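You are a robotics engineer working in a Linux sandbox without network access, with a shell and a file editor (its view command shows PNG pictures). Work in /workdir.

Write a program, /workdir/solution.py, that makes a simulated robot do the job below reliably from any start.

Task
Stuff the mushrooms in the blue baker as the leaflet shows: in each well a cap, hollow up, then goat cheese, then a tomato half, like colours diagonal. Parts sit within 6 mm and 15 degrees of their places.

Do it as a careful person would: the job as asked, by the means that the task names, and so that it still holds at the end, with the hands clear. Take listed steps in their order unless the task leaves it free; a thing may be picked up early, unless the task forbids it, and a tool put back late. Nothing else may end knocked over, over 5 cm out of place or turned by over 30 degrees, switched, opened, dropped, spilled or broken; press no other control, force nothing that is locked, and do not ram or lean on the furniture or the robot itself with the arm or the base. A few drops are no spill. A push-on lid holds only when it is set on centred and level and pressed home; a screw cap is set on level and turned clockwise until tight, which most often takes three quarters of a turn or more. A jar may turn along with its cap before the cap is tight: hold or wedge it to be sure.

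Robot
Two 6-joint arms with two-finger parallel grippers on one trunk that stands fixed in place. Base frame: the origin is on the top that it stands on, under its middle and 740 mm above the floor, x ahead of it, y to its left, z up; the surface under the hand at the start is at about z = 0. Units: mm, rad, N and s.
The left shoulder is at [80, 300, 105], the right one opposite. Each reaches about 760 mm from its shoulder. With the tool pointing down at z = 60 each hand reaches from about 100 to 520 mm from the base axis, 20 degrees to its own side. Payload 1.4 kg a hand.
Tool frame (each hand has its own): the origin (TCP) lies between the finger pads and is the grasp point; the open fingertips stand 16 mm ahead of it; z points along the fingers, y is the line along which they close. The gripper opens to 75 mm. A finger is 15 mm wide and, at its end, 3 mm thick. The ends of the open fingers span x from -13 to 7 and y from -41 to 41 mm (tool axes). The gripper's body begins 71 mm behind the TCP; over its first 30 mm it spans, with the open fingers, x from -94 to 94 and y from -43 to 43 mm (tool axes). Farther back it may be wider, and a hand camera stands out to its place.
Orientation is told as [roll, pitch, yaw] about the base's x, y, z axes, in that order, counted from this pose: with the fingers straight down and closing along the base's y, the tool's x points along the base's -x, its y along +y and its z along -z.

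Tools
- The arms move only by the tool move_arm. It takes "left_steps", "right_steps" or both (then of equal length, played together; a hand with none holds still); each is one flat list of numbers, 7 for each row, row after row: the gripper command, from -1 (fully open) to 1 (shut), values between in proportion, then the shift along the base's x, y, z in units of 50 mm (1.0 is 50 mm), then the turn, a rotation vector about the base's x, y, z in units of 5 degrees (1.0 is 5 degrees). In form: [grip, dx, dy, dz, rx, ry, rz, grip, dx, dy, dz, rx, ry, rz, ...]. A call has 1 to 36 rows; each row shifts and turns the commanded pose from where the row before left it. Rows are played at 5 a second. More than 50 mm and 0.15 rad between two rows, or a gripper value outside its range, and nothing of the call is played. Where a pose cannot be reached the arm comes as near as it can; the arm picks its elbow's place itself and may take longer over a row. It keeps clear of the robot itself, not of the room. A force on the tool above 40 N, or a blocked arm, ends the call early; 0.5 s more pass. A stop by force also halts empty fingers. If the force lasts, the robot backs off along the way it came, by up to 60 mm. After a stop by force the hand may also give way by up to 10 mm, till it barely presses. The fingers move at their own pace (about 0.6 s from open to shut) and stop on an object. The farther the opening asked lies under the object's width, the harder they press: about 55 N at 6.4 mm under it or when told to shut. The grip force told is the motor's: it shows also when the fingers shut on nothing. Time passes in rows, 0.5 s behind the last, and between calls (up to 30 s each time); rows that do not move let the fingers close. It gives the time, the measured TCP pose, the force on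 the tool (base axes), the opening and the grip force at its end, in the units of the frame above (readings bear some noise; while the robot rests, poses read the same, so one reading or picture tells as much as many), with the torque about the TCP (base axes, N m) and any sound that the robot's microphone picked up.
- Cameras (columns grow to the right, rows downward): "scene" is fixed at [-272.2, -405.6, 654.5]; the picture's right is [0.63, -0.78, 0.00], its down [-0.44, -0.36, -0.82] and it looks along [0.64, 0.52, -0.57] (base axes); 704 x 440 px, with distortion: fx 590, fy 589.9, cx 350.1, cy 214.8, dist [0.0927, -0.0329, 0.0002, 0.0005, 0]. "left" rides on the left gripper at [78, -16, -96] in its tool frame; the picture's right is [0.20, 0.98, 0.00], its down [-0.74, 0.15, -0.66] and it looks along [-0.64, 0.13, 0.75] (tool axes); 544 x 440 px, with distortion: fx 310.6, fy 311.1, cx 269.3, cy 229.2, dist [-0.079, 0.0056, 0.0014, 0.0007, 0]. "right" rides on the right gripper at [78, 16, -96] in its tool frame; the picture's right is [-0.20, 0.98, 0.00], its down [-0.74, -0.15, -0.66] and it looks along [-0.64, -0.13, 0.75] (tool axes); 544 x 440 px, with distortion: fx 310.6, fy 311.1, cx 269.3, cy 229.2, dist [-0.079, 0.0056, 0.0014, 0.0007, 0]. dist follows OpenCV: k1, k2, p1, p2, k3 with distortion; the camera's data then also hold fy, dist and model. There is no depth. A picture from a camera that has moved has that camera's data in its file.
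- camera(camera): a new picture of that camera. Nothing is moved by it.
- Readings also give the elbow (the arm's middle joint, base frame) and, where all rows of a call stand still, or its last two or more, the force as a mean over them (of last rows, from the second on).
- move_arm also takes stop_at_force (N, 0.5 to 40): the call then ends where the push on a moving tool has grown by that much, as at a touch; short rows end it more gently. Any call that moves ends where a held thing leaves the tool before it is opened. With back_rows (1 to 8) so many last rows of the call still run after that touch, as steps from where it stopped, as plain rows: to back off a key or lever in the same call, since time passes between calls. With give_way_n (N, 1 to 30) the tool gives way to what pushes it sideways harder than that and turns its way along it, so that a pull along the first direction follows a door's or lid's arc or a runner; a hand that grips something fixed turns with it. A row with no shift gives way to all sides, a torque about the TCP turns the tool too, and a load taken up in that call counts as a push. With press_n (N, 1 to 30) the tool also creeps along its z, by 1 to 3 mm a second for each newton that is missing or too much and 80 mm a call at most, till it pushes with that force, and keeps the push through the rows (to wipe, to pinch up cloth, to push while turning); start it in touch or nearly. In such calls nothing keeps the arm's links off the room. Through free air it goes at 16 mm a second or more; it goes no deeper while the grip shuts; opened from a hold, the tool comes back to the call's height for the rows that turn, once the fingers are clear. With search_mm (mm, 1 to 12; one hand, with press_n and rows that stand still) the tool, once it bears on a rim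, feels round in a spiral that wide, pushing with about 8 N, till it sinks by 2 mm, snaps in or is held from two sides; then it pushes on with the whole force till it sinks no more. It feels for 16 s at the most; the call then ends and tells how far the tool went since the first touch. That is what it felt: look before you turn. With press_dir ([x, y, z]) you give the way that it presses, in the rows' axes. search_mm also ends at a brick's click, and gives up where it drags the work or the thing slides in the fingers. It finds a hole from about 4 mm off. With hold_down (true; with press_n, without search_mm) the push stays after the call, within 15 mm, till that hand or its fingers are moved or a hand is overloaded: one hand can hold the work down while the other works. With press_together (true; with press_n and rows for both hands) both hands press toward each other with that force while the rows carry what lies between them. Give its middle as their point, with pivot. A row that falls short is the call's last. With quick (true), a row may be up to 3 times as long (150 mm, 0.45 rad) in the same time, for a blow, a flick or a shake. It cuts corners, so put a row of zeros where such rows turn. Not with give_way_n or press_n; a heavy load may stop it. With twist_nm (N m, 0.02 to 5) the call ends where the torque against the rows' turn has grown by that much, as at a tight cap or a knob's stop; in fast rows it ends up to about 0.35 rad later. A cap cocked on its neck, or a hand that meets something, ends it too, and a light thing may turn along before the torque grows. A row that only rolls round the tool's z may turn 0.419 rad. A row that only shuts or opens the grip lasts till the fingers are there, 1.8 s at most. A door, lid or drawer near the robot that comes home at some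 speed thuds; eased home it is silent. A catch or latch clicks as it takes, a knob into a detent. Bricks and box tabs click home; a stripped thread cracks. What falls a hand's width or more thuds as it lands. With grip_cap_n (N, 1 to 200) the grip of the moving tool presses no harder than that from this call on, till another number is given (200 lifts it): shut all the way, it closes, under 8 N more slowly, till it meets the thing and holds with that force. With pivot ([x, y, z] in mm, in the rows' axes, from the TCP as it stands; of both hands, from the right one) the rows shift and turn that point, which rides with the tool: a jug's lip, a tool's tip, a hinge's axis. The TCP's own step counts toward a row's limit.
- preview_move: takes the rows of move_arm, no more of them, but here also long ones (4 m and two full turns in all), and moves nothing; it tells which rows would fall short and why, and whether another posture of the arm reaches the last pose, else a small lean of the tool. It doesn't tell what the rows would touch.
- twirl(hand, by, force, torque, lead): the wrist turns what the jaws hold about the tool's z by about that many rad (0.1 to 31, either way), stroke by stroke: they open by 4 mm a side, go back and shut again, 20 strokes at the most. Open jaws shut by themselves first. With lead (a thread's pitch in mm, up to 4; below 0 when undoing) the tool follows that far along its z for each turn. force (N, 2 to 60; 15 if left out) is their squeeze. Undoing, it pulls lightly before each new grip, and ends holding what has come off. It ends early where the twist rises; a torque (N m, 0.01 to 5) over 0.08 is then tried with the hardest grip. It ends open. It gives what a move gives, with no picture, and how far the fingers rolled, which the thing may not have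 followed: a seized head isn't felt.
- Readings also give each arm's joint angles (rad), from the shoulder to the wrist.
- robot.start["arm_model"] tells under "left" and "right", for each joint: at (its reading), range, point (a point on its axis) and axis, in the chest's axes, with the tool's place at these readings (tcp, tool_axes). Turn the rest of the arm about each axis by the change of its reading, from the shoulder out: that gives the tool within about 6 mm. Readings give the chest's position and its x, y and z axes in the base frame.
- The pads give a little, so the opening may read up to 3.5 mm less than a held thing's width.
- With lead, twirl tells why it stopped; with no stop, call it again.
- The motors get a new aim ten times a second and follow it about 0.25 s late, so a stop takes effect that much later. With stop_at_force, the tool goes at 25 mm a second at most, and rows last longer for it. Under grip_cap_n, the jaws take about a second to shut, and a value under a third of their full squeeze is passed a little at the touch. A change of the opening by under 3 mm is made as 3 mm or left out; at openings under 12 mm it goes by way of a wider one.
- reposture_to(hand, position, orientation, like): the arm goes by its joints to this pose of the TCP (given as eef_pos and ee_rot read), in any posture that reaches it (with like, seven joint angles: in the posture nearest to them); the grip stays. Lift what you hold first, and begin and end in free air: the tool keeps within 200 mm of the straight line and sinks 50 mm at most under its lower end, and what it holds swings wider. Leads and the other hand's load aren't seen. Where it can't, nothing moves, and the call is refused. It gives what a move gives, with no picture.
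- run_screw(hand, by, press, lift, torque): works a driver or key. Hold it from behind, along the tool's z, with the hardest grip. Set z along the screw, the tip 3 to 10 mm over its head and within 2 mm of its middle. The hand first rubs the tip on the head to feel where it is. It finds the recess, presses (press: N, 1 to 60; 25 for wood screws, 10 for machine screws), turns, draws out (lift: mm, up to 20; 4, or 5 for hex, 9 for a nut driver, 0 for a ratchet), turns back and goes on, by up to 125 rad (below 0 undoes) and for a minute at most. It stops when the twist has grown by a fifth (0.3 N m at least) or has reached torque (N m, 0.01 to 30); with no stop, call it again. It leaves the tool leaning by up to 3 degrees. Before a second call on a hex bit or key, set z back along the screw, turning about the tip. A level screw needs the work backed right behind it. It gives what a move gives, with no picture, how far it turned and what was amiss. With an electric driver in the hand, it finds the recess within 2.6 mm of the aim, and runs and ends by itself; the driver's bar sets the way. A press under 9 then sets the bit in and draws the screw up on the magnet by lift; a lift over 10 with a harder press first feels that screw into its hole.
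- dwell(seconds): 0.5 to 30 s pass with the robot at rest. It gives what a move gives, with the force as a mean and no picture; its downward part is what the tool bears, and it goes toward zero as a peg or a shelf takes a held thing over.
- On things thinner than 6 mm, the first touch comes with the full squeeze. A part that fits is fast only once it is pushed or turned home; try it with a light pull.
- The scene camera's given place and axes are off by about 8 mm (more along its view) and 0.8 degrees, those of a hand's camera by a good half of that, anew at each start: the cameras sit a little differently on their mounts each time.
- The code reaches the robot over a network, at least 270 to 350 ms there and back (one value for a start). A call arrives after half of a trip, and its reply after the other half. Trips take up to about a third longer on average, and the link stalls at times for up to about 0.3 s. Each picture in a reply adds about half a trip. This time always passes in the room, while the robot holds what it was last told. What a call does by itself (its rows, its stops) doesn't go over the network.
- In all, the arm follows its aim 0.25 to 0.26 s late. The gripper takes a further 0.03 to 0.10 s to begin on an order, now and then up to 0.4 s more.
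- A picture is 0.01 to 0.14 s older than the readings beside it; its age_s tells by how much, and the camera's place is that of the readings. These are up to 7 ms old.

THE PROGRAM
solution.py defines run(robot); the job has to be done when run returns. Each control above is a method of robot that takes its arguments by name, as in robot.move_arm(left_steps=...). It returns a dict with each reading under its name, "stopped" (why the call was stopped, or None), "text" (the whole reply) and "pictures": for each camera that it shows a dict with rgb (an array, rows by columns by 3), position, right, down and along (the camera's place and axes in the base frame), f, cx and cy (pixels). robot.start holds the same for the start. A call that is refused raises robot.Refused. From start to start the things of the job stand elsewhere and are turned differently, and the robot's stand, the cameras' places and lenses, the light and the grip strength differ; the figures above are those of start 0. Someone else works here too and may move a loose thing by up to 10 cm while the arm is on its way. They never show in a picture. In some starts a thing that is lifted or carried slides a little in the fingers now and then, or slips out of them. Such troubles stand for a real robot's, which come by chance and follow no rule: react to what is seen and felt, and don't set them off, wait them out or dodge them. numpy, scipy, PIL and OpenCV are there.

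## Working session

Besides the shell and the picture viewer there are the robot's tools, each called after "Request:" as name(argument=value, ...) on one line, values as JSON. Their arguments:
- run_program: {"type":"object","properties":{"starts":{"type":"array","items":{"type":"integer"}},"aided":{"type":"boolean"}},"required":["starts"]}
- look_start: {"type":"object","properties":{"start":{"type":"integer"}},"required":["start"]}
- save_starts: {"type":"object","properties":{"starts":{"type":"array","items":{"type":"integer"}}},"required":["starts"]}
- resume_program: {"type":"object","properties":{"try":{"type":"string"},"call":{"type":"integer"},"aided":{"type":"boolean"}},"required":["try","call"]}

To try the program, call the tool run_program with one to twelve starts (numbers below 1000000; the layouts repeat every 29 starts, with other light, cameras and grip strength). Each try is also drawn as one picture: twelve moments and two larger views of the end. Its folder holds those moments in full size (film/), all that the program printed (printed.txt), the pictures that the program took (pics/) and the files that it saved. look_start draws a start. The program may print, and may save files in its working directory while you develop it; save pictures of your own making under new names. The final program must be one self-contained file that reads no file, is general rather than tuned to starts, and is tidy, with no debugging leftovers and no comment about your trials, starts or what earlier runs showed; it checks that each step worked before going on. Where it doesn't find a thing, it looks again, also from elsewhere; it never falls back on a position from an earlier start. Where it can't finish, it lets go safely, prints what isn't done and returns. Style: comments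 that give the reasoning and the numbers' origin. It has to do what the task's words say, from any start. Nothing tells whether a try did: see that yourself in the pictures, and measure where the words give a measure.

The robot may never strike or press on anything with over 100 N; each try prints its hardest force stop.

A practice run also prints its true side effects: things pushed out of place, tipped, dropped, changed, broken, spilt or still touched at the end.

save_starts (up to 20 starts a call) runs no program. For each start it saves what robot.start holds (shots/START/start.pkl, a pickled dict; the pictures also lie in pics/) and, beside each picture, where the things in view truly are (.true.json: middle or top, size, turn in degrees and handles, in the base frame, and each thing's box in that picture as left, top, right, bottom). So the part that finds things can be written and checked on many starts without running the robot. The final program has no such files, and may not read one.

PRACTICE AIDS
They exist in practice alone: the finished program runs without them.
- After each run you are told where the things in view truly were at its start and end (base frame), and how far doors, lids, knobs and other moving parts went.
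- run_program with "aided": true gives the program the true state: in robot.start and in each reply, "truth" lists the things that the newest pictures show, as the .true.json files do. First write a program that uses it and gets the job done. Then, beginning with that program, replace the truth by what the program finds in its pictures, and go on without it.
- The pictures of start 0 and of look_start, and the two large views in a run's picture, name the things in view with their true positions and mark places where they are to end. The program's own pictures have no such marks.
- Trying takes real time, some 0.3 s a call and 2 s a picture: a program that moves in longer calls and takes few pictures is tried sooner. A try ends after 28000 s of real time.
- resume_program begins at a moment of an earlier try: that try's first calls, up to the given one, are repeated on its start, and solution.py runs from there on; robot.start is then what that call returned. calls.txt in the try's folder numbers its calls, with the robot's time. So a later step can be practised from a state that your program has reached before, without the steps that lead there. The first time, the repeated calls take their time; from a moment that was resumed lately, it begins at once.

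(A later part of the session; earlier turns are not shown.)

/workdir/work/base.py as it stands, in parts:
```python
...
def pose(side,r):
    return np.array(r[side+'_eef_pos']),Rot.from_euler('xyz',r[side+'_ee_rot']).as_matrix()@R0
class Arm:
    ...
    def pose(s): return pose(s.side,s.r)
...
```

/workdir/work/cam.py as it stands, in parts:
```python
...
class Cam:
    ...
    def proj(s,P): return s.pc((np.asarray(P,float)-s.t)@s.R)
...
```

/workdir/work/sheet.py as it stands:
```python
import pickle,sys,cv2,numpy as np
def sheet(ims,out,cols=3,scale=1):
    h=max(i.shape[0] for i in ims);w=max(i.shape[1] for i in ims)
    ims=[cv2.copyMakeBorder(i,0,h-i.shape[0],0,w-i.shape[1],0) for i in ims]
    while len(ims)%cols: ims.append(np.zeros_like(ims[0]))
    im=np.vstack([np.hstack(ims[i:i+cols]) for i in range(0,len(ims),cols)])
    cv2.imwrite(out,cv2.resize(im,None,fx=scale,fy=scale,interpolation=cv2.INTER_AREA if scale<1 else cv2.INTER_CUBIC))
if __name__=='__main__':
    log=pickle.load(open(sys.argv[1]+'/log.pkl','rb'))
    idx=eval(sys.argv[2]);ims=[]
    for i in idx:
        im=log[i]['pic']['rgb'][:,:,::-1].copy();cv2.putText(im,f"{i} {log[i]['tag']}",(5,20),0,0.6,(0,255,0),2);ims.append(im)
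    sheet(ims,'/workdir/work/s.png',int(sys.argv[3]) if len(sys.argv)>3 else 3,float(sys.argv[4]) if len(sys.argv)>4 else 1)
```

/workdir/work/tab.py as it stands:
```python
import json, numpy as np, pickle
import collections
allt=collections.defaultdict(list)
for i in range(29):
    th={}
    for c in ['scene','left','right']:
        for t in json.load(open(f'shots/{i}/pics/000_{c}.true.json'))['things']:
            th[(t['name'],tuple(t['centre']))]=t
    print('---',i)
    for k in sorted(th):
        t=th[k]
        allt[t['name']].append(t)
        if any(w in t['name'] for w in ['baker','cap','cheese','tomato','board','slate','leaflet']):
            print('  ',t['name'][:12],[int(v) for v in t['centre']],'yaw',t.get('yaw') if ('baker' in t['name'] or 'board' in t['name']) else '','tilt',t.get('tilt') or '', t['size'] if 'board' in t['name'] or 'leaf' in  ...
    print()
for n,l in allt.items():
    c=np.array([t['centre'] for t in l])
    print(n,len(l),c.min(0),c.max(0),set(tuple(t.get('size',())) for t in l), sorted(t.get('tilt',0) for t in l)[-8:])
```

```bash
cd /workdir && cat work/e2.py work/t11.py work/t13.py; python3 work/tab.py | head -60; python3 work/sheet.py runs/005_start0 "range(15,27)" 4 0.9
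```

```text
HAND=np.array([[x,y,z] for x,y,z in [(0,41,16),(0,-41,16),(-94,60,-71),(-94,-60,-71),(10,60,-71),(10,-60,-71),(95,0,-96),(-44,0,-166),(-110,0,-170),(-44,0,-260)]],float)
def safe(side,q,zmin=50):
    p,R=fk(side,q);P=HAND@R.T+p
    if P[:,2].min()<zmin: return False
    if ((P[:,0]>470+0.5*P[:,2])&(P[:,2]<290)).any(): return False
    if P[:,1].max()>470 or P[:,1].min()<-400: return False
    if (np.hypot(P[:,0],P[:,1])<110).any(): return False
    if (np.hypot(*(P[:,:2]-BASE[side][:2]).T)<95).any(): return False
    return True
def run(robot):
    log=[];A={s:Arm(robot,s,log) for s in('left','right')}
    T=robot.start['truth'];b=np.array([t for t in T if 'baker' in t['name']][0]['centre'])
    rng=np.random.default_rng(int(b[0]))
    for side in('left','right'):
        a=A[side];pic=robot.start['pictures'][side];p,R=a.pose
        ax=R.T@pic['along'];dn=R.T@pic['down'];tm=R.T@(pic['position']-p);aim=ax-0.3*dn;aim/=np.linalg.norm(aim)
        a.go(*polar(side,0,220,160));q=ik(side,*a.pose)
        n=0
        while n<(22 if side=='left' else 10):
            q1=np.array([rng.uniform(-1.5,1.5),rng.uniform(-.7,1.2),rng.uniform(.5,2.6),0,rng.normal()*.35,rng.uniform(-1.9,1.9)])
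            q1[3]=np.pi+rng.uniform(-.7,.2)-q1[1]-q1[2]
            if (q1<LO+.05).any() or (q1>HI-.05).any(): continue
            p,R=fk(side,q1);c=p+R@tm;d=b-c;D=np.linalg.norm(d)
            if D<170 or D>420 or d@R@aim/D<0.985 or -d[2]/D<0.6: continue
            if not all(safe(side,q+(q1-q)*u) for u in np.linspace(0,1,12)): continue
            a.grip=[-1,-1,0,1][n%4];a.go(p,R);a.look('cal');q=q1;n+=1
        if side=='left':
            a.grip=-1
            a.go(*polar(side,-20,220,150))
            P=np.array([b[0]-20,b[1],70]);R=rz(np.arctan2(b[1]-300,b[0]-60))@R0
            for d in([0,0,30],[0,0,-20],[25,0,0],[-25,0,0],[0,25,0],[0,-25,0]):
                a.go(P+d,R);a.go(P,R);a.look('rep')
            a.go(*polar(side,20,220,160))
    pickle.dump(log,open('log.pkl','wb'))
from bfit import *
from base import *
import itertools
out,MT,g=pickle.load(open('work/cal.pkl','rb'))
pic=pickle.load(open('shots/0/start.pkl','rb'))['pictures']['left']
fm={'left':cv2.dilate(fingers(pic['rgb']).astype(np.uint8),np.ones((41,41)))>0};fm['right']=fm['left'][:,::-1]
X,Y=np.meshgrid(np.arange(50,600,15),np.arange(-290,620,15),indexing='ij');G=np.stack([X,Y,X*0+15],-1).reshape(-1,3).astype(float)
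keep=(np.hypot(G[:,0],G[:,1])>75)&(np.hypot(G[:,0]-60,abs(G[:,1])-300)>95)&~((G[:,0]>500)&(G[:,1]>50)&(G[:,1]<300))&~((G[:,0]>520)&(G[:,1]>300))&~((G[:,0]<100)&(abs(G[:,1])>190))
HAND=np.array([(0,41,16),(0,-41,16),(-94,62,-71),(-94,-62,-71),(12,62,-71),(12,-62,-71),(100,0,-96),(-44,0,-166),(-110,0,-170),(-44,0,-260)],float)
def cover(side,p,R):
    q=ik(side,p,R)
    if q is None or (q<LO+.08).any() or (q>HI-.08).any(): return None
    P=HAND@R.T+p
    if P[:,1].max()>470 or ((P[:,0]>450+.55*P[:,2])&(P[:,2]<300)).any() or np.hypot(P[:,0],P[:,1]).min()<110 or np.hypot(*(P[:,:2]-BASE[side][:2]).T).min()<70 or P[:,2].min()<110 or P[:,1].min()<-430: return None
    Rm,tm=MT[side];c=Cam(pic,R@Rm,p+R@tm);C=(G-c.t)@c.R;uv=c.proj(G);d=np.linalg.norm(C,axis=1)
    ok=(C[:,2]>.6*d)&(uv>35).all(1)&(uv<[509,405]).all(1);u=uv.clip(0,[543,439]).astype(int);ok&=~fm[side][u[:,1],u[:,0]]
    cosi=(c.t[2]-15)/d
    for ob,rad in(([0,0],60),(BASE['left'][:2],60),(BASE['right'][:2],60)):
        a=G[:,:2]-c.t[:2];t=np.clip(((ob-c.t[:2])*a).sum(1)/(a*a).sum(1),0,1);ok&=~((np.linalg.norm(c.t[:2]+a*t[:,None]-ob,axis=1)<rad)&(c.t[2]*(1-t)<(1000 if ob[0]==0 else 200)))
    return ok*np.clip((cosi-.5)/.25,0,1)*np.clip((600-d)/150,0,1)
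C=[];K=[]
for side,azs in(('left',range(-90,40,15)),('right',range(0,90,15))):
    for az,r,z,(phi,s,rho) in itertools.product(azs,(130,200,270,340),(140,170,200,230),[(0,0,0),(-10,0,0),(0,0,45),(0,0,-45),(0,0,90),(0,0,-90),(0,25,90),(0,-25,-90),(0,-25,90),(0,25,-90),(-15,25,90),(-15,-25,-90),(-15,-25,90),(-15,25,-90)]):
        c=cover(side,*polar(side,az,r,z,phi,s,rho))
        if c is not None: C.append(c[keep]);K.append((side,az,r,z,phi,s,rho))
C=np.array(C);print(len(C))
def val(t): return (np.minimum(t,1)*3+np.minimum(t,2)).sum(-1)
for n in (8,10):
    sel=[]
    for i in range(n): sel.append(val(C[sel].sum(0)+C).argmax())
    for it in range(5):
        for i in range(n): sel[i]=val(C[sel[:i]+sel[i+1:]].sum(0)+C).argmax()
    t=C[sel].sum(0);print(n,sorted(K[i] for i in sel),(t>.5).mean(),(t>1.4).mean())
im=np.zeros(len(G));im[keep]=t+1
for row in im.reshape(X.shape)[::-2,::-1]: print(''.join(' .123456789'[0 if v==0 else int(round(v))] for v in row))
from bfit import *
from base import *
def ring(c,im,C,u,v,r,col,k):
    a=np.linspace(0,2*np.pi,40)[:,None];uv=c.proj(np.array(C)+r*(np.cos(a)*u+np.sin(a)*v));cv2.polylines(im,[((uv+.5)*k).astype(np.int32)],True,col,1)
def ball(c,im,P,r,k,col=(0,255,0)):
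    uv=c.proj(P);cv2.circle(im,tuple(((uv+.5)*k).astype(int)),int(k*r*c.K[0,0]/((P-c.t)@c.R)[2]),col,1)
ims=[];ex,ey,ez=np.eye(3)
for i,k in((14,2.4),(24,2.4)):
    s=pickle.load(open(f'shots/{i}/start.pkl','rb'));c=Cam(s['pictures']['scene'])
    im=cv2.resize(((c.rgb[:,:,::-1]/255)**.65*255).astype(np.uint8),None,fx=k,fy=k,interpolation=cv2.INTER_CUBIC)
    for z,r in((0,45),(40,45),(80,35),(120,20),(200,20),(300,20),(500,20)): ring(c,im,[0,0,z],ex,ey,r,(0,255,255),k)
    for side in('left','right'):
        for z,r in((0,40),(60,40),(105,50)): ring(c,im,BASE[side]+[0,0,z],ex,ey,r,(0,255,255),k)
        p,R=pose(side,s);sg=1 if side=='left' else -1
        for P,r in(((78,-16*sg,-96),18),((-44,0,-115),33),((-44,0,-166),35),((-100,0,-166),32),((-44,0,-240),38)): ball(c,im,p+R@P,r,k)
        for z in(-71,-95): cv2.polylines(im,[((c.proj(np.array([(-94,62,z),(-94,-62,z),(12,-62,z),(12,62,z)])@R.T+p)+.5)*k).astype(np.int32)],True,(0,0,255),1)
        for y in(-39,39): ball(c,im,p+R@[0,y,16],2,k)
    ims.append(im)
cv2.imwrite('work/s.png',np.vstack([ims[0],ims[1][130:900]]))
--- 0
   blue mushroo [356, 181, 8] yaw -87.0 tilt  ;   goat cheese  [107, 53, 10] yaw  tilt  ;   goat cheese  [121, 181, 10] yaw  tilt  ;   goat cheese  [327, -147, 10] yaw  tilt  ;   goat cheese  [532, -106, 10] yaw  tilt  ;   mushroom cap [207, 387, 24] yaw  tilt  ;   mushroom cap [261, 85, 14] yaw  tilt 7 ;   mushroom cap [364, 439, 24] yaw  tilt  ;   mushroom cap [398, 65, 16] yaw  tilt 16 ;   red tomato h [241, -133, 11] yaw  tilt  ;   red tomato h [448, -17, 18] yaw  tilt  ;   yellow tomat [196, -104, 11] yaw  tilt  ;   yellow tomat [340, -43, 18] yaw  tilt  ;
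--- 1
   blue mushroo [354, 116, 8] yaw -86.0 tilt  ;   goat cheese  [111, -53, 10] yaw  tilt  ;   goat cheese  [241, -196, 14] yaw  tilt 17 ;   goat cheese  [385, -237, 10] yaw  tilt  ;   goat cheese  [468, -225, 10] yaw  tilt  ;   mushroom cap [167, 48, 12] yaw  tilt  ;   mushroom cap [193, 325, 12] yaw  tilt  ;   mushroom cap [204, 231, 12] yaw  tilt  ;   mushroom cap [380, 281, 24] yaw  tilt  ;   red tomato h [94, -109, 11] yaw  tilt  ;   red tomato h [472, -58, 18] yaw  tilt  ;   small maple  [338, 324, 6] yaw -86.0 tilt  [175.0, 220.0, 12.0];   yellow tomat [367, -42, 18] yaw  tilt  ;   yellow tomat [424, -104, 18] yaw  tilt  ;
--- 2
   blue mushroo [354, 73, 8] yaw -89.0 tilt  ;   goat cheese  [116, -99, 10] yaw  tilt  ;   goat cheese  [310, -247, 10] yaw  tilt  ;   goat cheese  [367, -136, 17] yaw  tilt  ;   goat cheese  [466, -196, 15] yaw  tilt 22 ;   mushroom cap [211, 141, 12] yaw  tilt  ;   mushroom cap [221, 406, 12] yaw  tilt  ;   mushroom cap [314, 426, 12] yaw  tilt  ;   mushroom cap [351, 209, 24] yaw  tilt  ;   red tomato h [208, -118, 18] yaw  tilt  ;   red tomato h [276, -60, 18] yaw  tilt  ;   small maple  [330, 288, 6] yaw -90.0 tilt  [175.0, 220.0, 12.0];   yellow tomat [137, 25, 11] yaw  tilt  ;   yellow tomat [302, -115, 18] yaw  tilt  ;
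--- 3
   blue mushroo [325, 69, 8] yaw -90.0 tilt  ;   goat cheese  [146, -157, 10] yaw  tilt  ;   goat cheese  [348, -131, 17] yaw  tilt  ;   goat cheese  [386, -203, 10] yaw  tilt  ;   goat cheese  [477, -264, 10] yaw  tilt  ;   mushroom cap [178, 230, 12] yaw  tilt  ;   mushroom cap [328, 232, 24] yaw  tilt  ;   mushroom cap [341, 428, 12] yaw  tilt  ;   mushroom cap [451, 395, 12] yaw  tilt  ;   red tomato h [124, 83, 11] yaw  tilt  ;   red tomato h [266, -159, 18] yaw  tilt  ;   small maple  [333, 281, 6] yaw -89.0 tilt  [175.0, 220.0, 12.0];   yellow tomat [146, 12, 11] yaw  tilt  ;   yellow tomat [205, -118, 18] yaw  tilt  ;
--- 4
   blue mushroo [331, 112, 8] yaw -94.0 tilt  ;   goat cheese  [84, -41, 10] yaw  tilt  ;   goat cheese  [94, 121, 10] yaw  tilt  ;   goat cheese  [181, -240, 10] yaw  tilt  ;   goat cheese  [447, -231, 10] yaw  tilt  ;   mushroom cap [184, 326, 12] yaw  tilt  ;   mushroom cap [289, 395, 24] yaw  tilt  ;   mushroom cap [417, 398, 24] yaw  tilt  ;   mushroom cap [438, 201, 15] yaw  tilt 12 ;   red tomato h [119, 64, 11] yaw  tilt  ;   red tomato h [139, -105, 11] yaw  tilt  ;   small maple  [345, 319, 6] yaw -94.0 tilt  [175.0, 220.0, 12.0];   yellow tomat [238, -95, 18] yaw  tilt  ;   yellow tomat [465, -166, 14] yaw  tilt 20 ;
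--- 5
   blue mushroo [341, 69, 8] yaw -94.0 tilt  ;   goat cheese  [247, -90, 17] yaw  tilt  ;   goat cheese  [251, -236, 10] yaw  tilt  ;   goat cheese  [395, -196, 14] yaw  tilt 17 ;   goat cheese  [517, -208, 10] yaw  tilt  ;   mushroom cap [174, 6, 12] yaw  tilt  ;   mushroom cap [222, 364, 24] yaw  tilt  ;   mushroom cap [273, 248, 24] yaw  tilt  ;   mushroom cap [416, 456, 18] yaw  tilt 29 ;   red tomato h [139, 138, 11] yaw  tilt  ;   red tomato h [462, -91, 18] yaw  tilt  ;   small maple  [332, 333, 6] yaw -71.0 tilt  [175.0, 220.0, 12.0];   yellow tomat [106, -16, 11] yaw  tilt  ;   yellow tomat [143, -205, 11] yaw  tilt  ;
--- 6
   blue mushroo [342, 183, 8] yaw -90.0 tilt  ;   goat cheese  [185, 54, 16] yaw  tilt 25 ;   goat cheese  [283, -55, 17] yaw  tilt  ;   goat cheese  [427, -146, 10] yaw  tilt  ;   goat cheese  [464, 22, 17] yaw  tilt  ;   mushroom cap [171, 166, 12] yaw  tilt  ;   mushroom cap [214, 425, 24] yaw  tilt  ;   mushroom cap [326, 537, 12] yaw  tilt  ;   mushroom cap [432, 514, 12] yaw  tilt  ;   red tomato h [322, 34, 18] yaw  tilt  ;   red tomato h [407, -11, 18] yaw  tilt  ;   yellow tomat [104, -17, 11] yaw  tilt  ;   yellow tomat [375, -123, 11] yaw  tilt  ;
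--- 7
   blue mushroo [362, 197, 8] yaw -90.0 tilt  ;   goat cheese  [200, 113, 10] yaw  tilt  ;   goat cheese  [312, -149, 10] yaw  tilt  ;   goat cheese  [384, -143, 10] yaw  tilt  ;   goat cheese  [393, 30, 17] yaw  tilt  ;   mushroom cap [253, 453, 24] yaw  tilt  ;   mushroom cap [271, 290, 17] yaw  tilt 25 ;   mushroom cap [362, 306, 24] yaw  tilt 1 ;   mushroom cap [394, 486, 24] yaw  tilt  ;   red tomato h [132, -67, 11] yaw  tilt  ;   red tomato h [472, -20, 18] yaw  tilt  ;   yellow tomat [234, -51, 18] yaw  tilt  ;   yellow tomat [381, -49, 18] yaw  tilt  ;
--- 8
   blue mushroo [334, 214, 8] yaw -90.0 tilt  ;   goat cheese  [233, -31, 17] yaw  tilt  ;   goat cheese  [254, 39, 17] yaw  tilt  ;   goat cheese  [337, 82, 17] yaw  tilt  ;   goat cheese  [427, 91, 17] yaw  tilt  ;   mushroom cap [173, 423, 13] yaw  tilt 5 ;   mushroom cap [182, 278, 12] yaw  tilt  ;   mushroom cap [380, 576, 12] yaw  tilt  ;   mushroom cap [437, 282, 17] yaw  tilt 25 ;   red tomato h [161, 149, 11] yaw  tilt  ;   red tomato h [347, -33, 18] yaw  tilt  ;   yellow tomat [165, 58, 11] yaw  tilt  ;   yellow tomat [395, -84, 11] yaw  tilt  ;
--- 9
   blue mushroo [338, 182, 8] yaw -90.0 tilt  ;   goat cheese  [194, 156, 10] yaw  tilt  ;   goat cheese  [226, -42, 17] yaw  tilt  ;   goat cheese  [309, 44, 17] yaw  tilt  ;   goat cheese  [408, 22, 17] yaw  tilt  ;   mushroom cap [182, 375, 12] yaw  tilt  ;   mushroom cap [250, 519, 12] yaw  tilt  ;   mushroom cap [367, 469, 24] yaw  tilt  ;   mushroom cap [456, 228, 17] yaw  tilt 25 ;   red tomato h [126, 193, 11] yaw  tilt  ;   red tomato h [293, -155, 11] yaw  tilt  ;   yellow tomat [79, 72, 11] yaw  tilt  ;   yellow tomat [190, 19, 15] yaw  tilt 27 ;
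--- 10
   blue mushroo [333, 74, 8] yaw -85.0 tilt  ;   goat cheese  [63, -101, 10] yaw  tilt  ;   goat cheese  [218, -68, 17] yaw  tilt  ;   goat cheese  [381, -253, 10] yaw  tilt  ;   goat cheese  [452, -58, 17] yaw  tilt  ;   mushroom cap [160, 183, 12] yaw  tilt  ;   mushroom cap [197, 356, 12] yaw  tilt  ;   mushroom cap [341, 196, 18] yaw  tilt 29 ;   mushroom cap [400, 378, 24] yaw  tilt  ;   red tomato h [121, -39, 11] yaw  tilt  ;   red tomato h [309, -97, 18] yaw  tilt  ;   small maple  [340, 299, 6] yaw -95.0 tilt  [175.0, 220.0, 12.0];   yellow tomat [183, 111, 11] yaw  tilt  ;   yellow tomat [543, -197, 11] yaw  tilt  ;
--- 11
   blue mushroo [338, 134, 8] yaw -90.0 tilt  ;   goat cheese  [182, -186, 10] yaw  tilt  ;   goat cheese  [358, -208, 10] yaw  tilt  ;   goat cheese  [459, -59, 17] yaw  tilt  ;   goat cheese  [469, -116, 17] yaw  tilt  ;   mushroom cap [198, 142, 12] yaw  tilt  ;   mushroom cap [302, 19, 19] yaw  tilt 2 ;   mushroom cap [407, 327, 24] yaw  tilt  ;   mushroom cap [457, 443, 15] yaw  tilt 15 ;   red tomato h [68, 92, 11] yaw  tilt  ;   red tomato h [205, -131, 18] yaw  tilt  ;   small maple  [313, 384, 6] yaw -108.0 tilt  [175.0, 220.0, 12.0];   yellow tomat [144, 53, 11] yaw  tilt  ;   yellow tomat [219, -7, 18] yaw  tilt  ;
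--- 12
   blue mushroo [294, 181, 8] yaw -83.0 tilt  ;   goat cheese  [92, 40, 10] yaw  tilt  ;   goat cheese  [98, -96, 10] yaw  tilt  ;   goat cheese  [306, -71, 17] yaw  tilt  ;   goat cheese  [463, -140, 10] yaw  tilt  ;   mushroom cap [171, 218, 16] yaw  tilt 15 ;   mushroom cap [177, 355, 12] yaw  tilt  ;   mushroom cap [183, 450, 12] yaw  tilt  ;   mushroom cap [273, 354, 24] yaw  tilt  ;   red tomato h [221, 15, 18] yaw  tilt  ;   red tomato h [243, -117, 11] yaw  tilt  ;   small maple  [320, 397, 6] yaw -93.0 tilt  [175.0, 220.0, 12.0];   yellow tomat [395, 15, 18] yaw  tilt  ;   yellow tomat [399, -135, 11] yaw  tilt  ;
--- 13
   blue mushroo [330, 230, 8] yaw -90.0 tilt  ;   goat cheese  [170, 30, 14] yaw  tilt 16 ;   goat cheese  [308, -90, 10] yaw  tilt  ;   goat cheese  [381, 105, 17] yaw  tilt  ;   goat cheese  [440, 91, 17] yaw  tilt  ;   mushroom cap [163, 134, 12] yaw  tilt  ;   mushroom cap [181, 420, 12] yaw  tilt  ;   mushroom cap [184, 275, 12] yaw  tilt  ;   mushroom cap [451, 186, 17] yaw  tilt 24 ;   red tomato h [252, -20, 18] yaw  tilt  ;   red tomato h [500, -43, 11] yaw  tilt  ;   yellow tomat [85, -11, 11] yaw  tilt  ;   yellow tomat [424, -57, 11] yaw  tilt  ;
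--- 14
   blue mushroo [278, 218, 8] yaw -88.0 tilt  ;   goat cheese  [283, -34, 17] yaw  tilt  ;   goat cheese  [430, 304, 10] yaw  tilt  ;   goat cheese  [468, 103, 17] yaw  tilt  ;   mushroom cap [303, 584, 18] yaw  tilt 29 ;   mushroom cap [354, 386, 18] yaw  tilt 29 ;   mushroom cap [443, 578, 18] yaw  tilt 29 ;   red tomato h [112, -57, 11] yaw  tilt  ;   red tomato h [364, 60, 18] yaw  tilt  ;   yellow tomat [298, 65, 18] yaw  tilt  ;   yellow tomat [373, -96, 11] yaw  tilt  ;
--- 15
   blue mushroo [363, 84, 8] yaw -92.0 tilt  ;   goat cheese  [55, -111, 10] yaw  tilt  ;   goat cheese  [190, -143, 15] yaw  tilt 19 ;   goat cheese  [205, 28, 10] yaw  tilt  ;   goat cheese  [526, -212, 10] yaw  tilt  ;   mushroom cap [166, 225, 12] yaw  tilt  ;   mushroom cap [286, 405, 16] yaw  tilt 17 ;   mushroom cap [362, 301, 24] yaw  tilt  ;   mushroom cap [495, 340, 15] yaw  tilt 11 ;   red tomato h [115, 17, 11] yaw  tilt  ;   red tomato h [305, -138, 18] yaw  tilt  ;   small maple  [357, 291, 6] yaw -93.0 tilt  [175.0, 220.0, 12.0];   yellow tomat [394, -217, 11] yaw  tilt  ;   yellow tomat [426, -138, 18] yaw  tilt  ;
--- 16
   blue mushroo [330, 80, 8] yaw -90.0 tilt  ;   goat cheese  [179, 50, 10] yaw  tilt  ;   goat cheese  [306, -141, 17] yaw  tilt  ;   goat cheese  [335, -46, 17] yaw  tilt  ;   goat cheese  [341, -251, 10] yaw  tilt  ;   mushroom cap [160, 214, 12] yaw  tilt  ;   mushroom cap [235, 382, 12] yaw  tilt  ;   mushroom cap [289, 289, 24] yaw  tilt  ;   mushroom cap [419, 393, 12] yaw  tilt  ;   red tomato h [111, 89, 11] yaw  tilt  ;   red tomato h [181, -75, 14] yaw  tilt 17 ;   small maple  [361, 282, 6] yaw -96.0 tilt  [175.0, 220.0, 12.0];   yellow tomat [186, -244, 11] yaw  tilt  ;   yellow tomat [459, -46, 18] yaw  tilt  ;
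--- 17
   blue mushroo [330, 280, 8] yaw -90.0 tilt  ;   goat cheese  [170, 275, 10] yaw  tilt  ;   goat cheese  [384, -40, 10] yaw  tilt  ;   goat cheese  [501, -29, 10] yaw  tilt  ;   mushroom cap [115, 497, 18] yaw  tilt 30 ;   mushroom cap [135, 415, 12] yaw  tilt  ;   mushroom cap [331, 480, 24] yaw  tilt  ;   mushroom cap [435, 209, 16] yaw  tilt 19 ;   red tomato h [92, 21, 11] yaw  tilt  ;   red tomato h [442, 81, 18] yaw  tilt  ;   yellow tomat [280, 128, 18] yaw  tilt  ;   yellow tomat [384, 105, 18] yaw  tilt  ;
--- 18
   blue mushroo [317, 81, 8] yaw -92.0 tilt  ;   goat cheese  [72, -124, 10] yaw  tilt  ;   goat cheese  [108, 66, 10] yaw  tilt  ;   goat cheese  [450, -85, 17] yaw  tilt  ;   goat cheese  [460, -199, 17] yaw  tilt  ;   mushroom cap [167, 227, 12] yaw  tilt  ;   mushroom cap [186, 7, 12] yaw  tilt  ;   mushroom cap [313, 420, 24] yaw  tilt  ;   mushroom cap [447, 367, 24] yaw  tilt  ;   red tomato h [162, 132, 11] yaw  tilt  ;   red tomato h [328, -90, 18] yaw  tilt  ;   small maple  [345, 324, 6] yaw -102.0 tilt  [175.0, 220.0, 12.0];   yellow tomat [197, -141, 18] yaw  tilt  ;   yellow tomat [311, -222, 15] yaw  tilt 22 ;
--- 19
   blue mushroo [309, 104, 8] yaw -98.0 tilt  ;   goat cheese  [70, -102, 10] yaw  tilt  ;   goat cheese  [296, -200, 14] yaw  tilt 14 ;   goat cheese  [454, -232, 10] yaw  tilt  ;   goat cheese  [457, -98, 17] yaw  tilt  ;   mushroom cap [306, 433, 12] yaw  tilt  ;   mushroom cap [416, 188, 17] yaw  tilt 23 ;   mushroom cap [417, 309, 24] yaw  tilt  ;   mushroom cap [425, 406, 16] yaw  tilt 20 ;   red tomato h [143, -142, 11] yaw  tilt  ;   red tomato h [285, -58, 18] yaw  tilt  ;   small maple  [340, 310, 6] yaw -98.0 tilt  [175.0, 220.0, 12.0];   yellow tomat [135, 82, 11] yaw  tilt  ;   yellow tomat [138, -55, 11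] yaw  tilt  ;
--- 20
   blue mushroo [330, 180, 8] yaw -90.0 tilt  ;   goat cheese  [186, -135, 10] yaw  tilt  ;   goat cheese  [301, 54, 17] yaw  tilt  ;   goat cheese  [338, -163, 10] yaw  tilt  ;   goat cheese  [386, 30, 17] yaw  tilt  ;   mushroom cap [158, 407, 12] yaw  tilt  ;   mushroom cap [177, 161, 12] yaw  tilt  ;   mushroom cap [372, 328, 24] yaw  tilt  ;   red tomato h [154, 237, 11] yaw  tilt  ;   red tomato h [305, -32, 18] yaw  tilt  ;   yellow tomat [149, 91, 11] yaw  tilt  ;   yellow tomat [467, 68, 15] yaw  tilt 23 ;
--- 21
   blue mushroo [325, 176, 8] yaw -89.0 tilt  ;   goat cheese  [112, -130, 10] yaw  tilt  ;   goat cheese  [327, -82, 17] yaw  tilt  ;   goat cheese  [489, -154, 10] yaw  tilt  ;   goat cheese  [578, -42, 10] yaw  tilt  ;   mushroom cap [181, 489, 12] yaw  tilt  ;   mushroom cap [200, 70, 16] yaw  tilt 20 ;   mushroom cap [220, 268, 15] yaw  tilt 15 ;   mushroom cap [442, 357, 18] yaw  tilt 28 ;   red tomato h [406, -73, 18] yaw  tilt  ;   red tomato h [459, -40, 18] yaw  tilt  ;   yellow tomat [109, -2, 11] yaw  tilt  ;   yellow tomat [373, -154, 11] yaw  tilt  ;
--- 22
   blue mushroo [330, 180, 8] yaw -90.0 tilt  ;   goat cheese  [271, -119, 10] yaw  tilt  ;   goat cheese  [293, 56, 17] yaw  tilt  ;   goat cheese  [401, -161, 10] yaw  tilt  ;   goat cheese  [461, 24, 17] yaw  tilt  ;   mushroom cap [161, 199, 12] yaw  tilt  ;   mushroom cap [174, 287, 12] yaw  tilt  ;   mushroom cap [365, 528, 12] yaw  tilt  ;   mushroom cap [453, 313, 18] yaw  tilt 30 ;   red tomato h [72, 38, 11] yaw  tilt  ;   red tomato h [383, -55, 18] yaw  tilt  ;   yellow tomat [155, 124, 11] yaw  tilt  ;   yellow tomat [332, -137, 11] yaw  tilt  ;
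--- 23
   blue mushroo [330, 180, 8] yaw -90.0 tilt  ;   goat cheese  [254, -142, 10] yaw  tilt  ;   goat cheese  [305, 28, 17] yaw  tilt  ;   goat cheese  [369, 54, 17] yaw  tilt  ;   goat cheese  [423, -80, 17] yaw  tilt  ;   mushroom cap [200, 244, 12] yaw  tilt  ;   mushroom cap [247, 361, 24] yaw  tilt  ;   mushroom cap [343, 477, 24] yaw  tilt  ;   mushroom cap [438, 518, 12] yaw  tilt  ;   red tomato h [164, 167, 11] yaw  tilt  ;   red tomato h [183, -25, 14] yaw  tilt 19 ;   yellow tomat [343, -157, 11] yaw  tilt  ;   yellow tomat [531, -135, 11] yaw  tilt  ;
--- 24
   blue mushroo [330, 180, 8] yaw -90.0 tilt  ;   goat cheese  [285, -5, 17] yaw  tilt  ;   goat cheese  [460, 33, 17] yaw  tilt  ;   goat cheese  [516, -112, 10] yaw  tilt  ;   mushroom cap [225, 247, 17] yaw  tilt 23 ;   mushroom cap [326, 297, 19] yaw  tilt 31 ;   mushroom cap [361, 477, 24] yaw  tilt  ;   mushroom cap [483, 440, 12] yaw  tilt  ;   red tomato h [146, 83, 11] yaw  tilt  ;   red tomato h [183, -55, 14] yaw  tilt 18 ;   small maple  [341, 396, 6] yaw -94.0 tilt  [175.0, 220.0, 12.0];   yellow tomat [115, 176, 11] yaw  tilt  ;   yellow tomat [256, -92, 15] yaw  tilt 26 ;
--- 25
   blue mushroo [330, 180, 8] yaw -90.0 tilt  ;   goat cheese  [80, 47, 10] yaw  tilt  ;   goat cheese  [161, 306, 10] yaw  tilt  ;   goat cheese  [282, -103, 10] yaw  tilt  ;   goat cheese  [372, 13, 17] yaw  tilt  ;   mushroom cap [165, 167, 12] yaw  tilt  ;   mushroom cap [299, 303, 24] yaw  tilt  ;   mushroom cap [309, 530, 12] yaw  tilt  ;   mushroom cap [410, 284, 22] yaw  tilt 12 ;   red tomato h [153, -65, 11] yaw  tilt  ;   red tomato h [457, 35, 18] yaw  tilt  ;   small maple  [344, 386, 6] yaw -90.0 tilt  [175.0, 220.0, 12.0];   yellow tomat [350, -113, 11] yaw  tilt  ;   yellow tomat [457, -148, 11]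 yaw  tilt  ;
--- 26
   blue mushroo [361, 80, 8] yaw -87.0 tilt  ;   goat cheese  [229, -120, 17] yaw  tilt  ;   goat cheese  [248, -228, 10] yaw  tilt  ;   goat cheese  [299, -140, 17] yaw  tilt  ;   goat cheese  [473, -181, 17] yaw  tilt  ;   mushroom cap [159, 201, 12] yaw  tilt  ;   mushroom cap [173, 331, 12] yaw  tilt  ;   mushroom cap [283, 373, 24] yaw  tilt  ;   mushroom cap [458, 353, 12] yaw  tilt  ;   red tomato h [319, -206, 11] yaw  tilt  ;   red tomato h [379, -114, 18] yaw  tilt  ;   small maple  [318, 295, 6] yaw -91.0 tilt  [175.0, 220.0, 12.0];   yellow tomat [57, -97, 11] yaw  tilt  ;   yellow tomat [168, 103, 11] yaw  tilt  ;
--- 27
   blue mushroo [362, 167, 8] yaw -91.0 tilt  ;   goat cheese  [227, -79, 17] yaw  tilt  ;   goat cheese  [268, -139, 10] yaw  tilt  ;   goat cheese  [400, 27, 17] yaw  tilt  ;   goat cheese  [560, -78, 10] yaw  tilt  ;   mushroom cap [168, 296, 12] yaw  tilt  ;   mushroom cap [260, 525, 12] yaw  tilt  ;   mushroom cap [277, 313, 24] yaw  tilt  ;   mushroom cap [394, 286, 18] yaw  tilt 28 ;   red tomato h [342, -128, 11] yaw  tilt  ;   red tomato h [448, -162, 11] yaw  tilt  ;   yellow tomat [210, 201, 11] yaw  tilt  ;   yellow tomat [316, 33, 18] yaw  tilt  ;
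--- 28
   blue mushroo [330, 80, 8] yaw -90.0 tilt  ;   goat cheese  [143, 119, 10] yaw  tilt  ;   goat cheese  [298, -243, 10] yaw  tilt  ;   goat cheese  [353, -173, 17] yaw  tilt  ;   goat cheese  [474, -216, 10] yaw  tilt  ;   mushroom cap [177, 329, 12] yaw  tilt  ;   mushroom cap [200, 21, 12] yaw  tilt  ;   mushroom cap [404, 315, 24] yaw  tilt  ;   mushroom cap [447, 171, 12] yaw  tilt  ;   red tomato h [251, -87, 18] yaw  tilt  ;   red tomato h [358, -60, 18] yaw  tilt  ;   small maple  [330, 288, 6] yaw -90.0 tilt  [175.0, 220.0, 12.0];   yellow tomat [61, -57, 11] yaw  tilt  ;   yellow tomat [202, -94, 18] yaw  tilt  ;
blue mushroom baker 29 [278.  69.   8.] [363. 280.   8.] {(176.0, 212.0, 15.0)} [0, 0, 0, 0, 0, 0, 0, 0]
goat cheese round 113 [  55. -264.   10.] [578. 306.  17.] {(34.0, 34.0, 20.0)} [0, 14, 16, 17, 17, 19, 22, 25]Traceback (most recent call last):
  File "/workdir/work/sheet.py", line 12, in <module>
    im=log[i]['pic']['rgb'][:,:,::-1].copy();cv2.putText(im,f"{i} {log[i]['tag']}",(5,20),0,0.6,(0,255,0),2);ims.append(im)
       ~~~^^^
IndexError: list index out of range
```

View /workdir/start0/pics/000_scene.png

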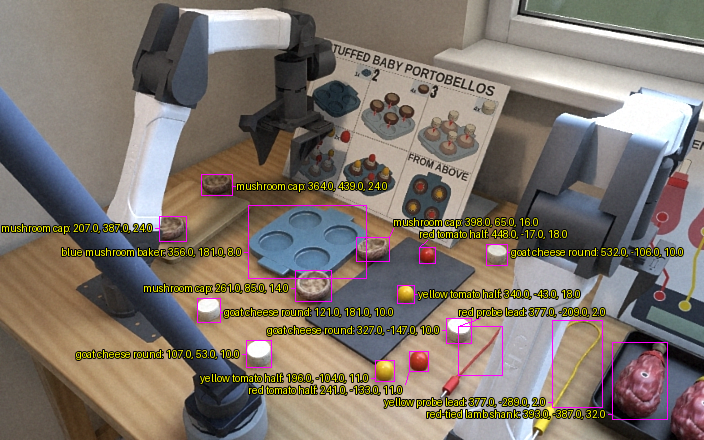

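```bash
cd /workdir && python3 -c "
import pickle
log=pickle.load(open('runs/005_start0/log.pkl','rb'))
for i,e in enumerate(log): print(i,e['tag'],e['side'],[round(v) for v in e['pic']['position']])
"; python3 work/sheet.py runs/005_start0 "[0,3,5,8,9,10,11,12,13]" 3 1
```

```text
0 survey left [183, 282, 264]
1 survey left [153, 385, 259]
2 survey left [114, 301, 247]
3 survey left [156, 223, 263]
4 survey left [72, 235, 246]
5 survey right [160, -223, 261]
6 survey right [68, -226, 253]
7 scene left [-272, -406, 654]
8 baker left [265, 195, 216]
9 baker left [267, 194, 178]
10 baker left [268, 192, 147]
11 baker left [307, 246, 156]
12 baker left [357, 262, 159]
13 baker left [296, 118, 156]
14 baker left [351, 101, 157]
15 cap left [194, 129, 187]
16 cap left [196, 129, 153]
17 cap left [333, 111, 188]
18 cap left [333, 111, 151]
19 yel left [333, 111, 190]
20 yel left [273, -3, 150]
21 shut left [273, -1, 150]
22 half left [274, -3, 149]
23 other right [110, -170, 105]
24 other right [110, -170, 105]
```

View /workdir/work/s.png

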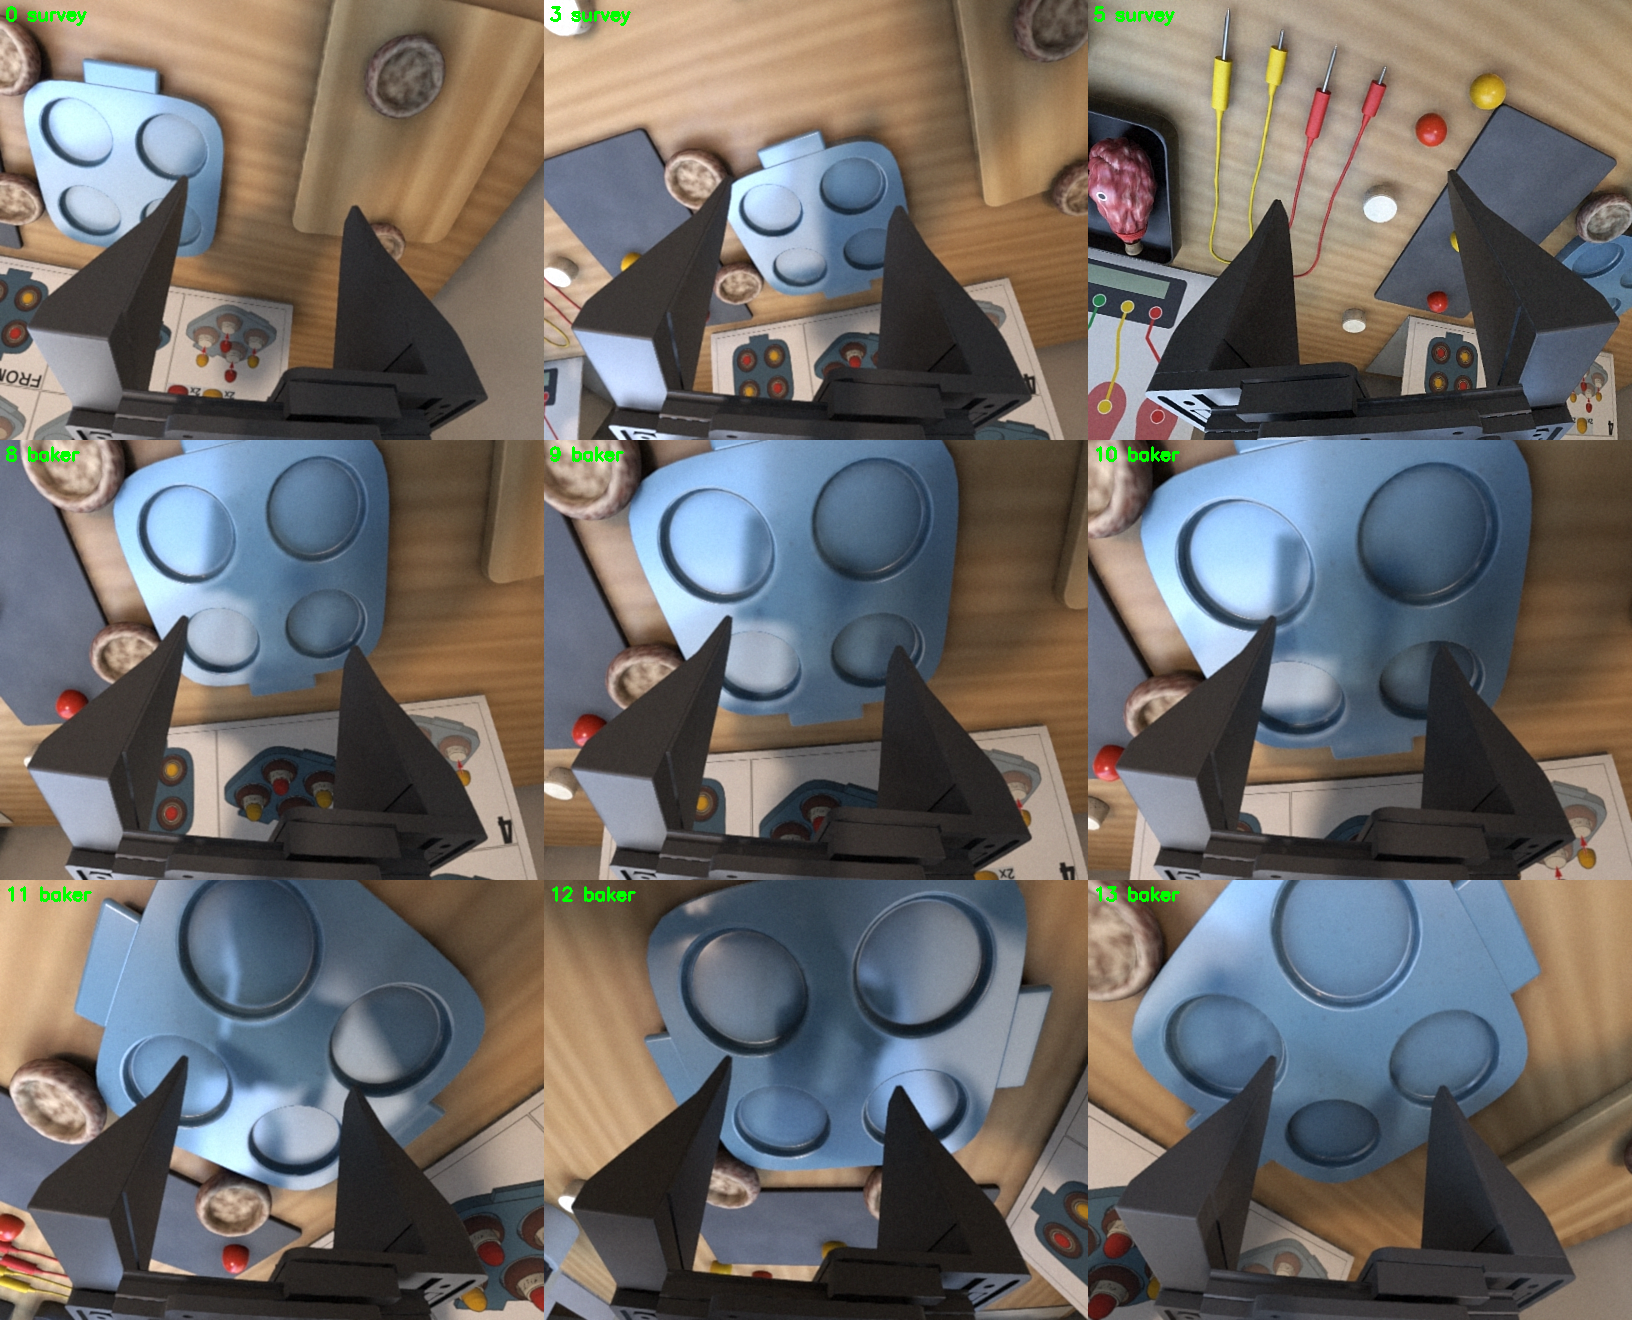

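```bash
cd /workdir && python3 -c "
import pickle,sys,cv2,numpy as np
sys.path.insert(0,'work')
from cam import Cam
from sheet import sheet
log=pickle.load(open('runs/005_start0/log.pkl','rb'))
ims=[]
for i in (15,16,17,18,20,23,4,6):
    e=log[i];c=Cam(e['pic'])
    for t in e['truth']:
        if any(w in t['name'] for w in('cap','cheese','tomato')):
            uv=c.proj(t['centre']);d=np.linalg.norm(c.t-t['centre'])
            if d<(300 if i!=23 else 400) and 30<uv[0]<514 and 30<uv[1]<280:
                h=int((55 if 'cap' in t['name'] else 42)*310/d)
                im=cv2.getRectSubPix(c.rgb,(2*h,2*h),tuple(uv));ims.append(cv2.resize(im[:,:,::-1],(320,320),interpolation=cv2.INTER_CUBIC))
print(len(ims),log[15]['truth'][0]);sheet(ims[:20],'work/s.png',5,1)
"
```

```text
19 {'name': 'blue mushroom baker', 'centre': [356.0, 181.0, 8.0], 'size': [176.0, 212.0, 15.0], 'yaw': -87.0, 'tilt': 0, 'foot_top_z': [0.0, 15.0]}
```

View /workdir/work/s.png

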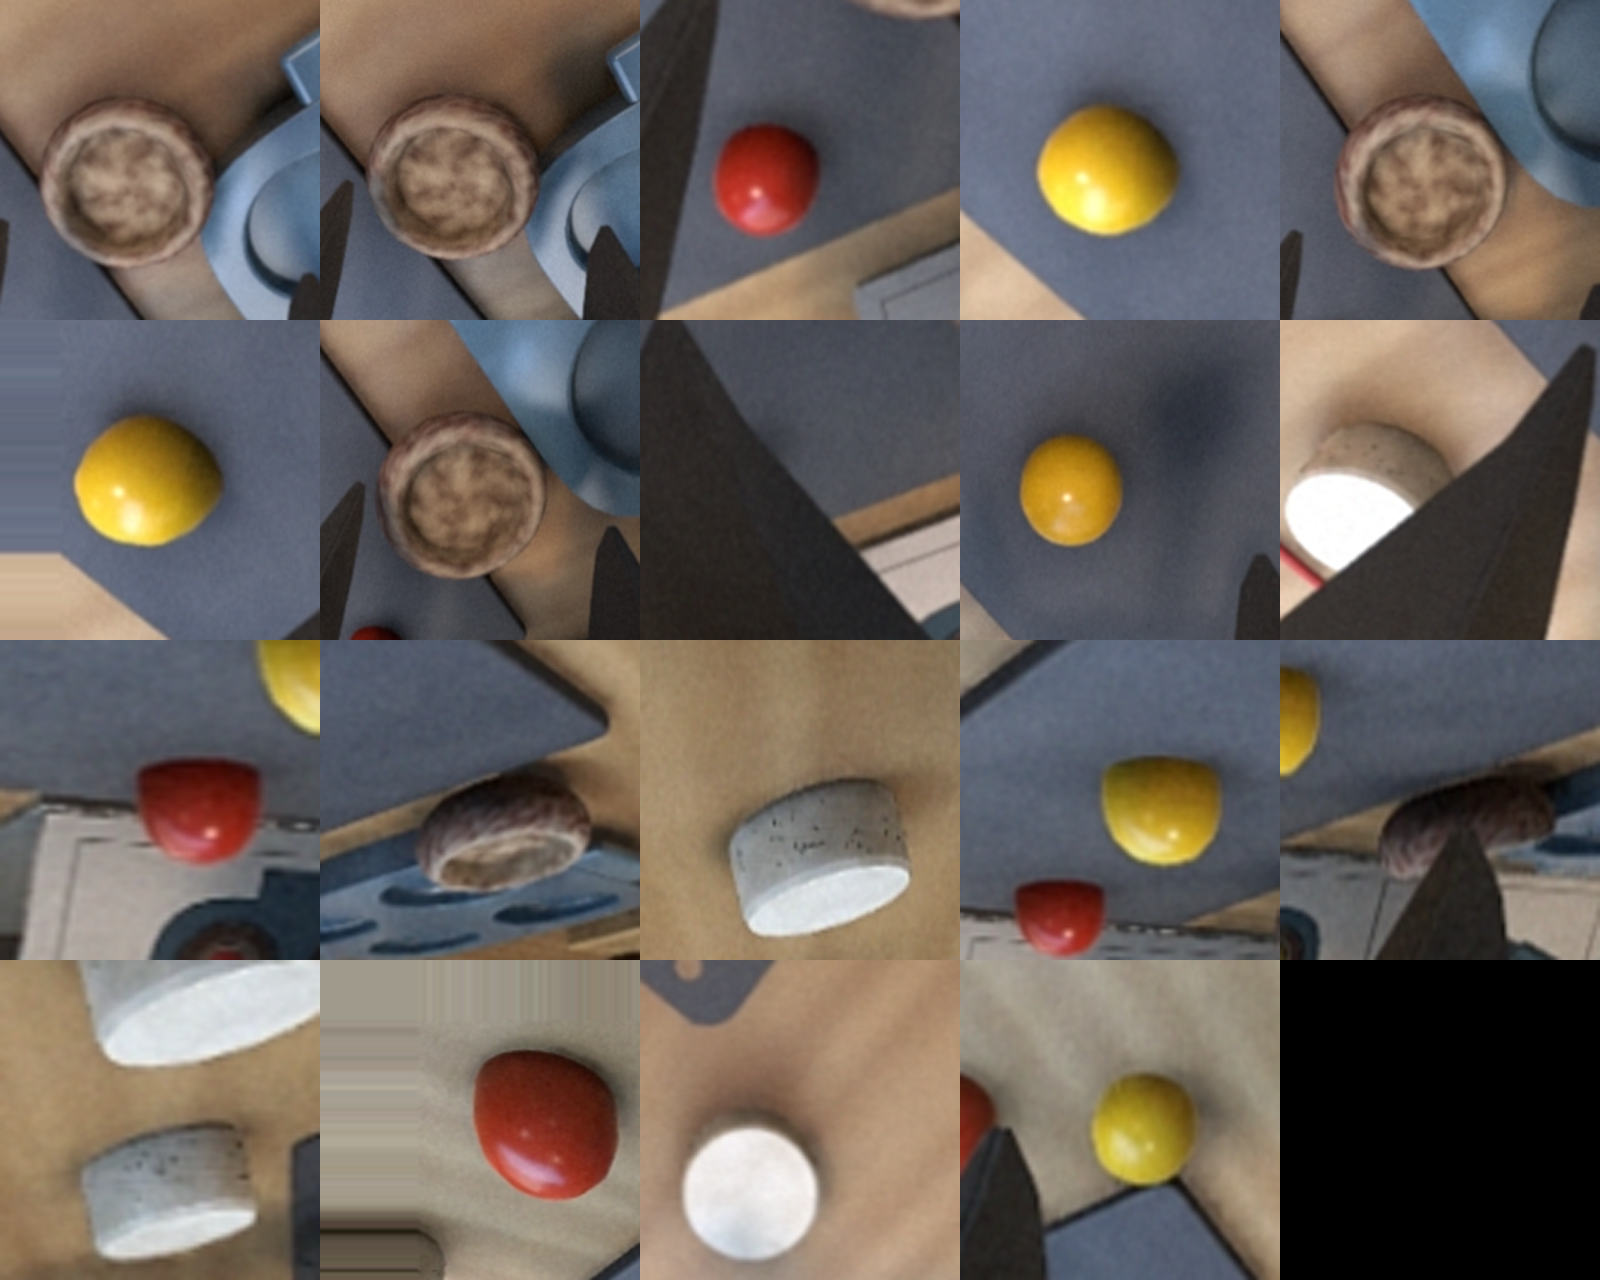

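```bash
cd /workdir && python3 -c "
import pickle,sys,cv2,numpy as np
sys.path.insert(0,'work')
from cam import Cam
from base import *
from sheet import sheet
np.set_printoptions(suppress=True,linewidth=200)
for i in (0,1,2,3,4,5):
    s=pickle.load(open(f'shots/{i}/start.pkl','rb'))
    for side in ('left','right'):
        p,R=pose(side,s);c=Cam(s['pictures'][side]);print(i,side,(R.T@(c.t-p)).round(1),np.degrees(Rot.from_matrix(R.T@c.R).as_rotvec()).round(2),s['pictures'][side]['f'],s['pictures'][side]['cx'],s['pictures'][side]['cy'])
print(s['pictures']['left']['right'],s.keys())
ims=[]
for i in (0,3,7,11,14,20):
    s=pickle.load(open(f'shots/{i}/start.pkl','rb'));c=Cam(s['pictures']['scene']);p,R=pose('left',s)
    uv=c.proj(p+R@[-20,0,-90]);im=cv2.getRectSubPix(c.rgb,(150,190),tuple(uv));ims.append(cv2.resize(((im[:,:,::-1]/255)**.55*255).astype(np.uint8),None,fx=3.4,fy=3.4,interpolation=cv2.INTER_CUBIC))
sheet(ims,'work/s.png',3,1)
"
```

```text
0 left [ 77.9 -16.5 -96.6] [-34.38 -27.97  74.63] 310.6 269.3 229.2
0 right [ 78.   16.6 -96.7] [-29.5  -36.27  96.76] 310.6 269.3 229.2
1 left [ 78.2 -16.6 -96.9] [-34.34 -28.04  74.79] 310.6 269.3 229.2
1 right [ 78.   16.4 -96.6] [-29.38 -36.3   96.83] 310.6 269.3 229.2
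2 left [ 78.3 -16.5 -97. ] [-34.43 -27.98  74.65] 310.6 269.3 229.2
2 right [ 77.7  16.1 -96.4] [-29.59 -36.18  96.77] 310.6 269.3 229.2
3 left [ 78.3 -16.6 -97.1] [-34.35 -27.92  74.69] 310.6 269.3 229.2
3 right [ 78.1  16.2 -96.4] [-29.54 -36.14  96.83] 310.6 269.3 229.2
4 left [ 77.7 -16.  -96.8] [-34.35 -27.85  74.73] 310.6 269.3 229.2
4 right [ 78.3  16.1 -96.6] [-29.47 -36.25  96.85] 310.6 269.3 229.2
5 left [ 78.2 -16.7 -96.8] [-34.35 -28.02  74.62] 310.6 269.3 229.2
5 right [ 78.1  16.  -96.6] [-29.54 -36.27  96.81] 310.6 269.3 229.2
[-0.2039  0.979  -0.0002] dict_keys(['stopped', 'text', 't', 'left_eef_pos', 'left_ee_rot', 'left_ft_force', 'left_torque', 'left_finger_gap', 'left_finger_force', 'left_joint angles', 'left_elbow', 'right_eef_pos', 'right_ee_rot', 'right_ft_force', 'right_torque', 'right_finger_gap', 'right_finger_force', 'right_joint angles', 'right_elbow', 'chest position', 'chest axes', 'pictures', 'arm_model'])
```

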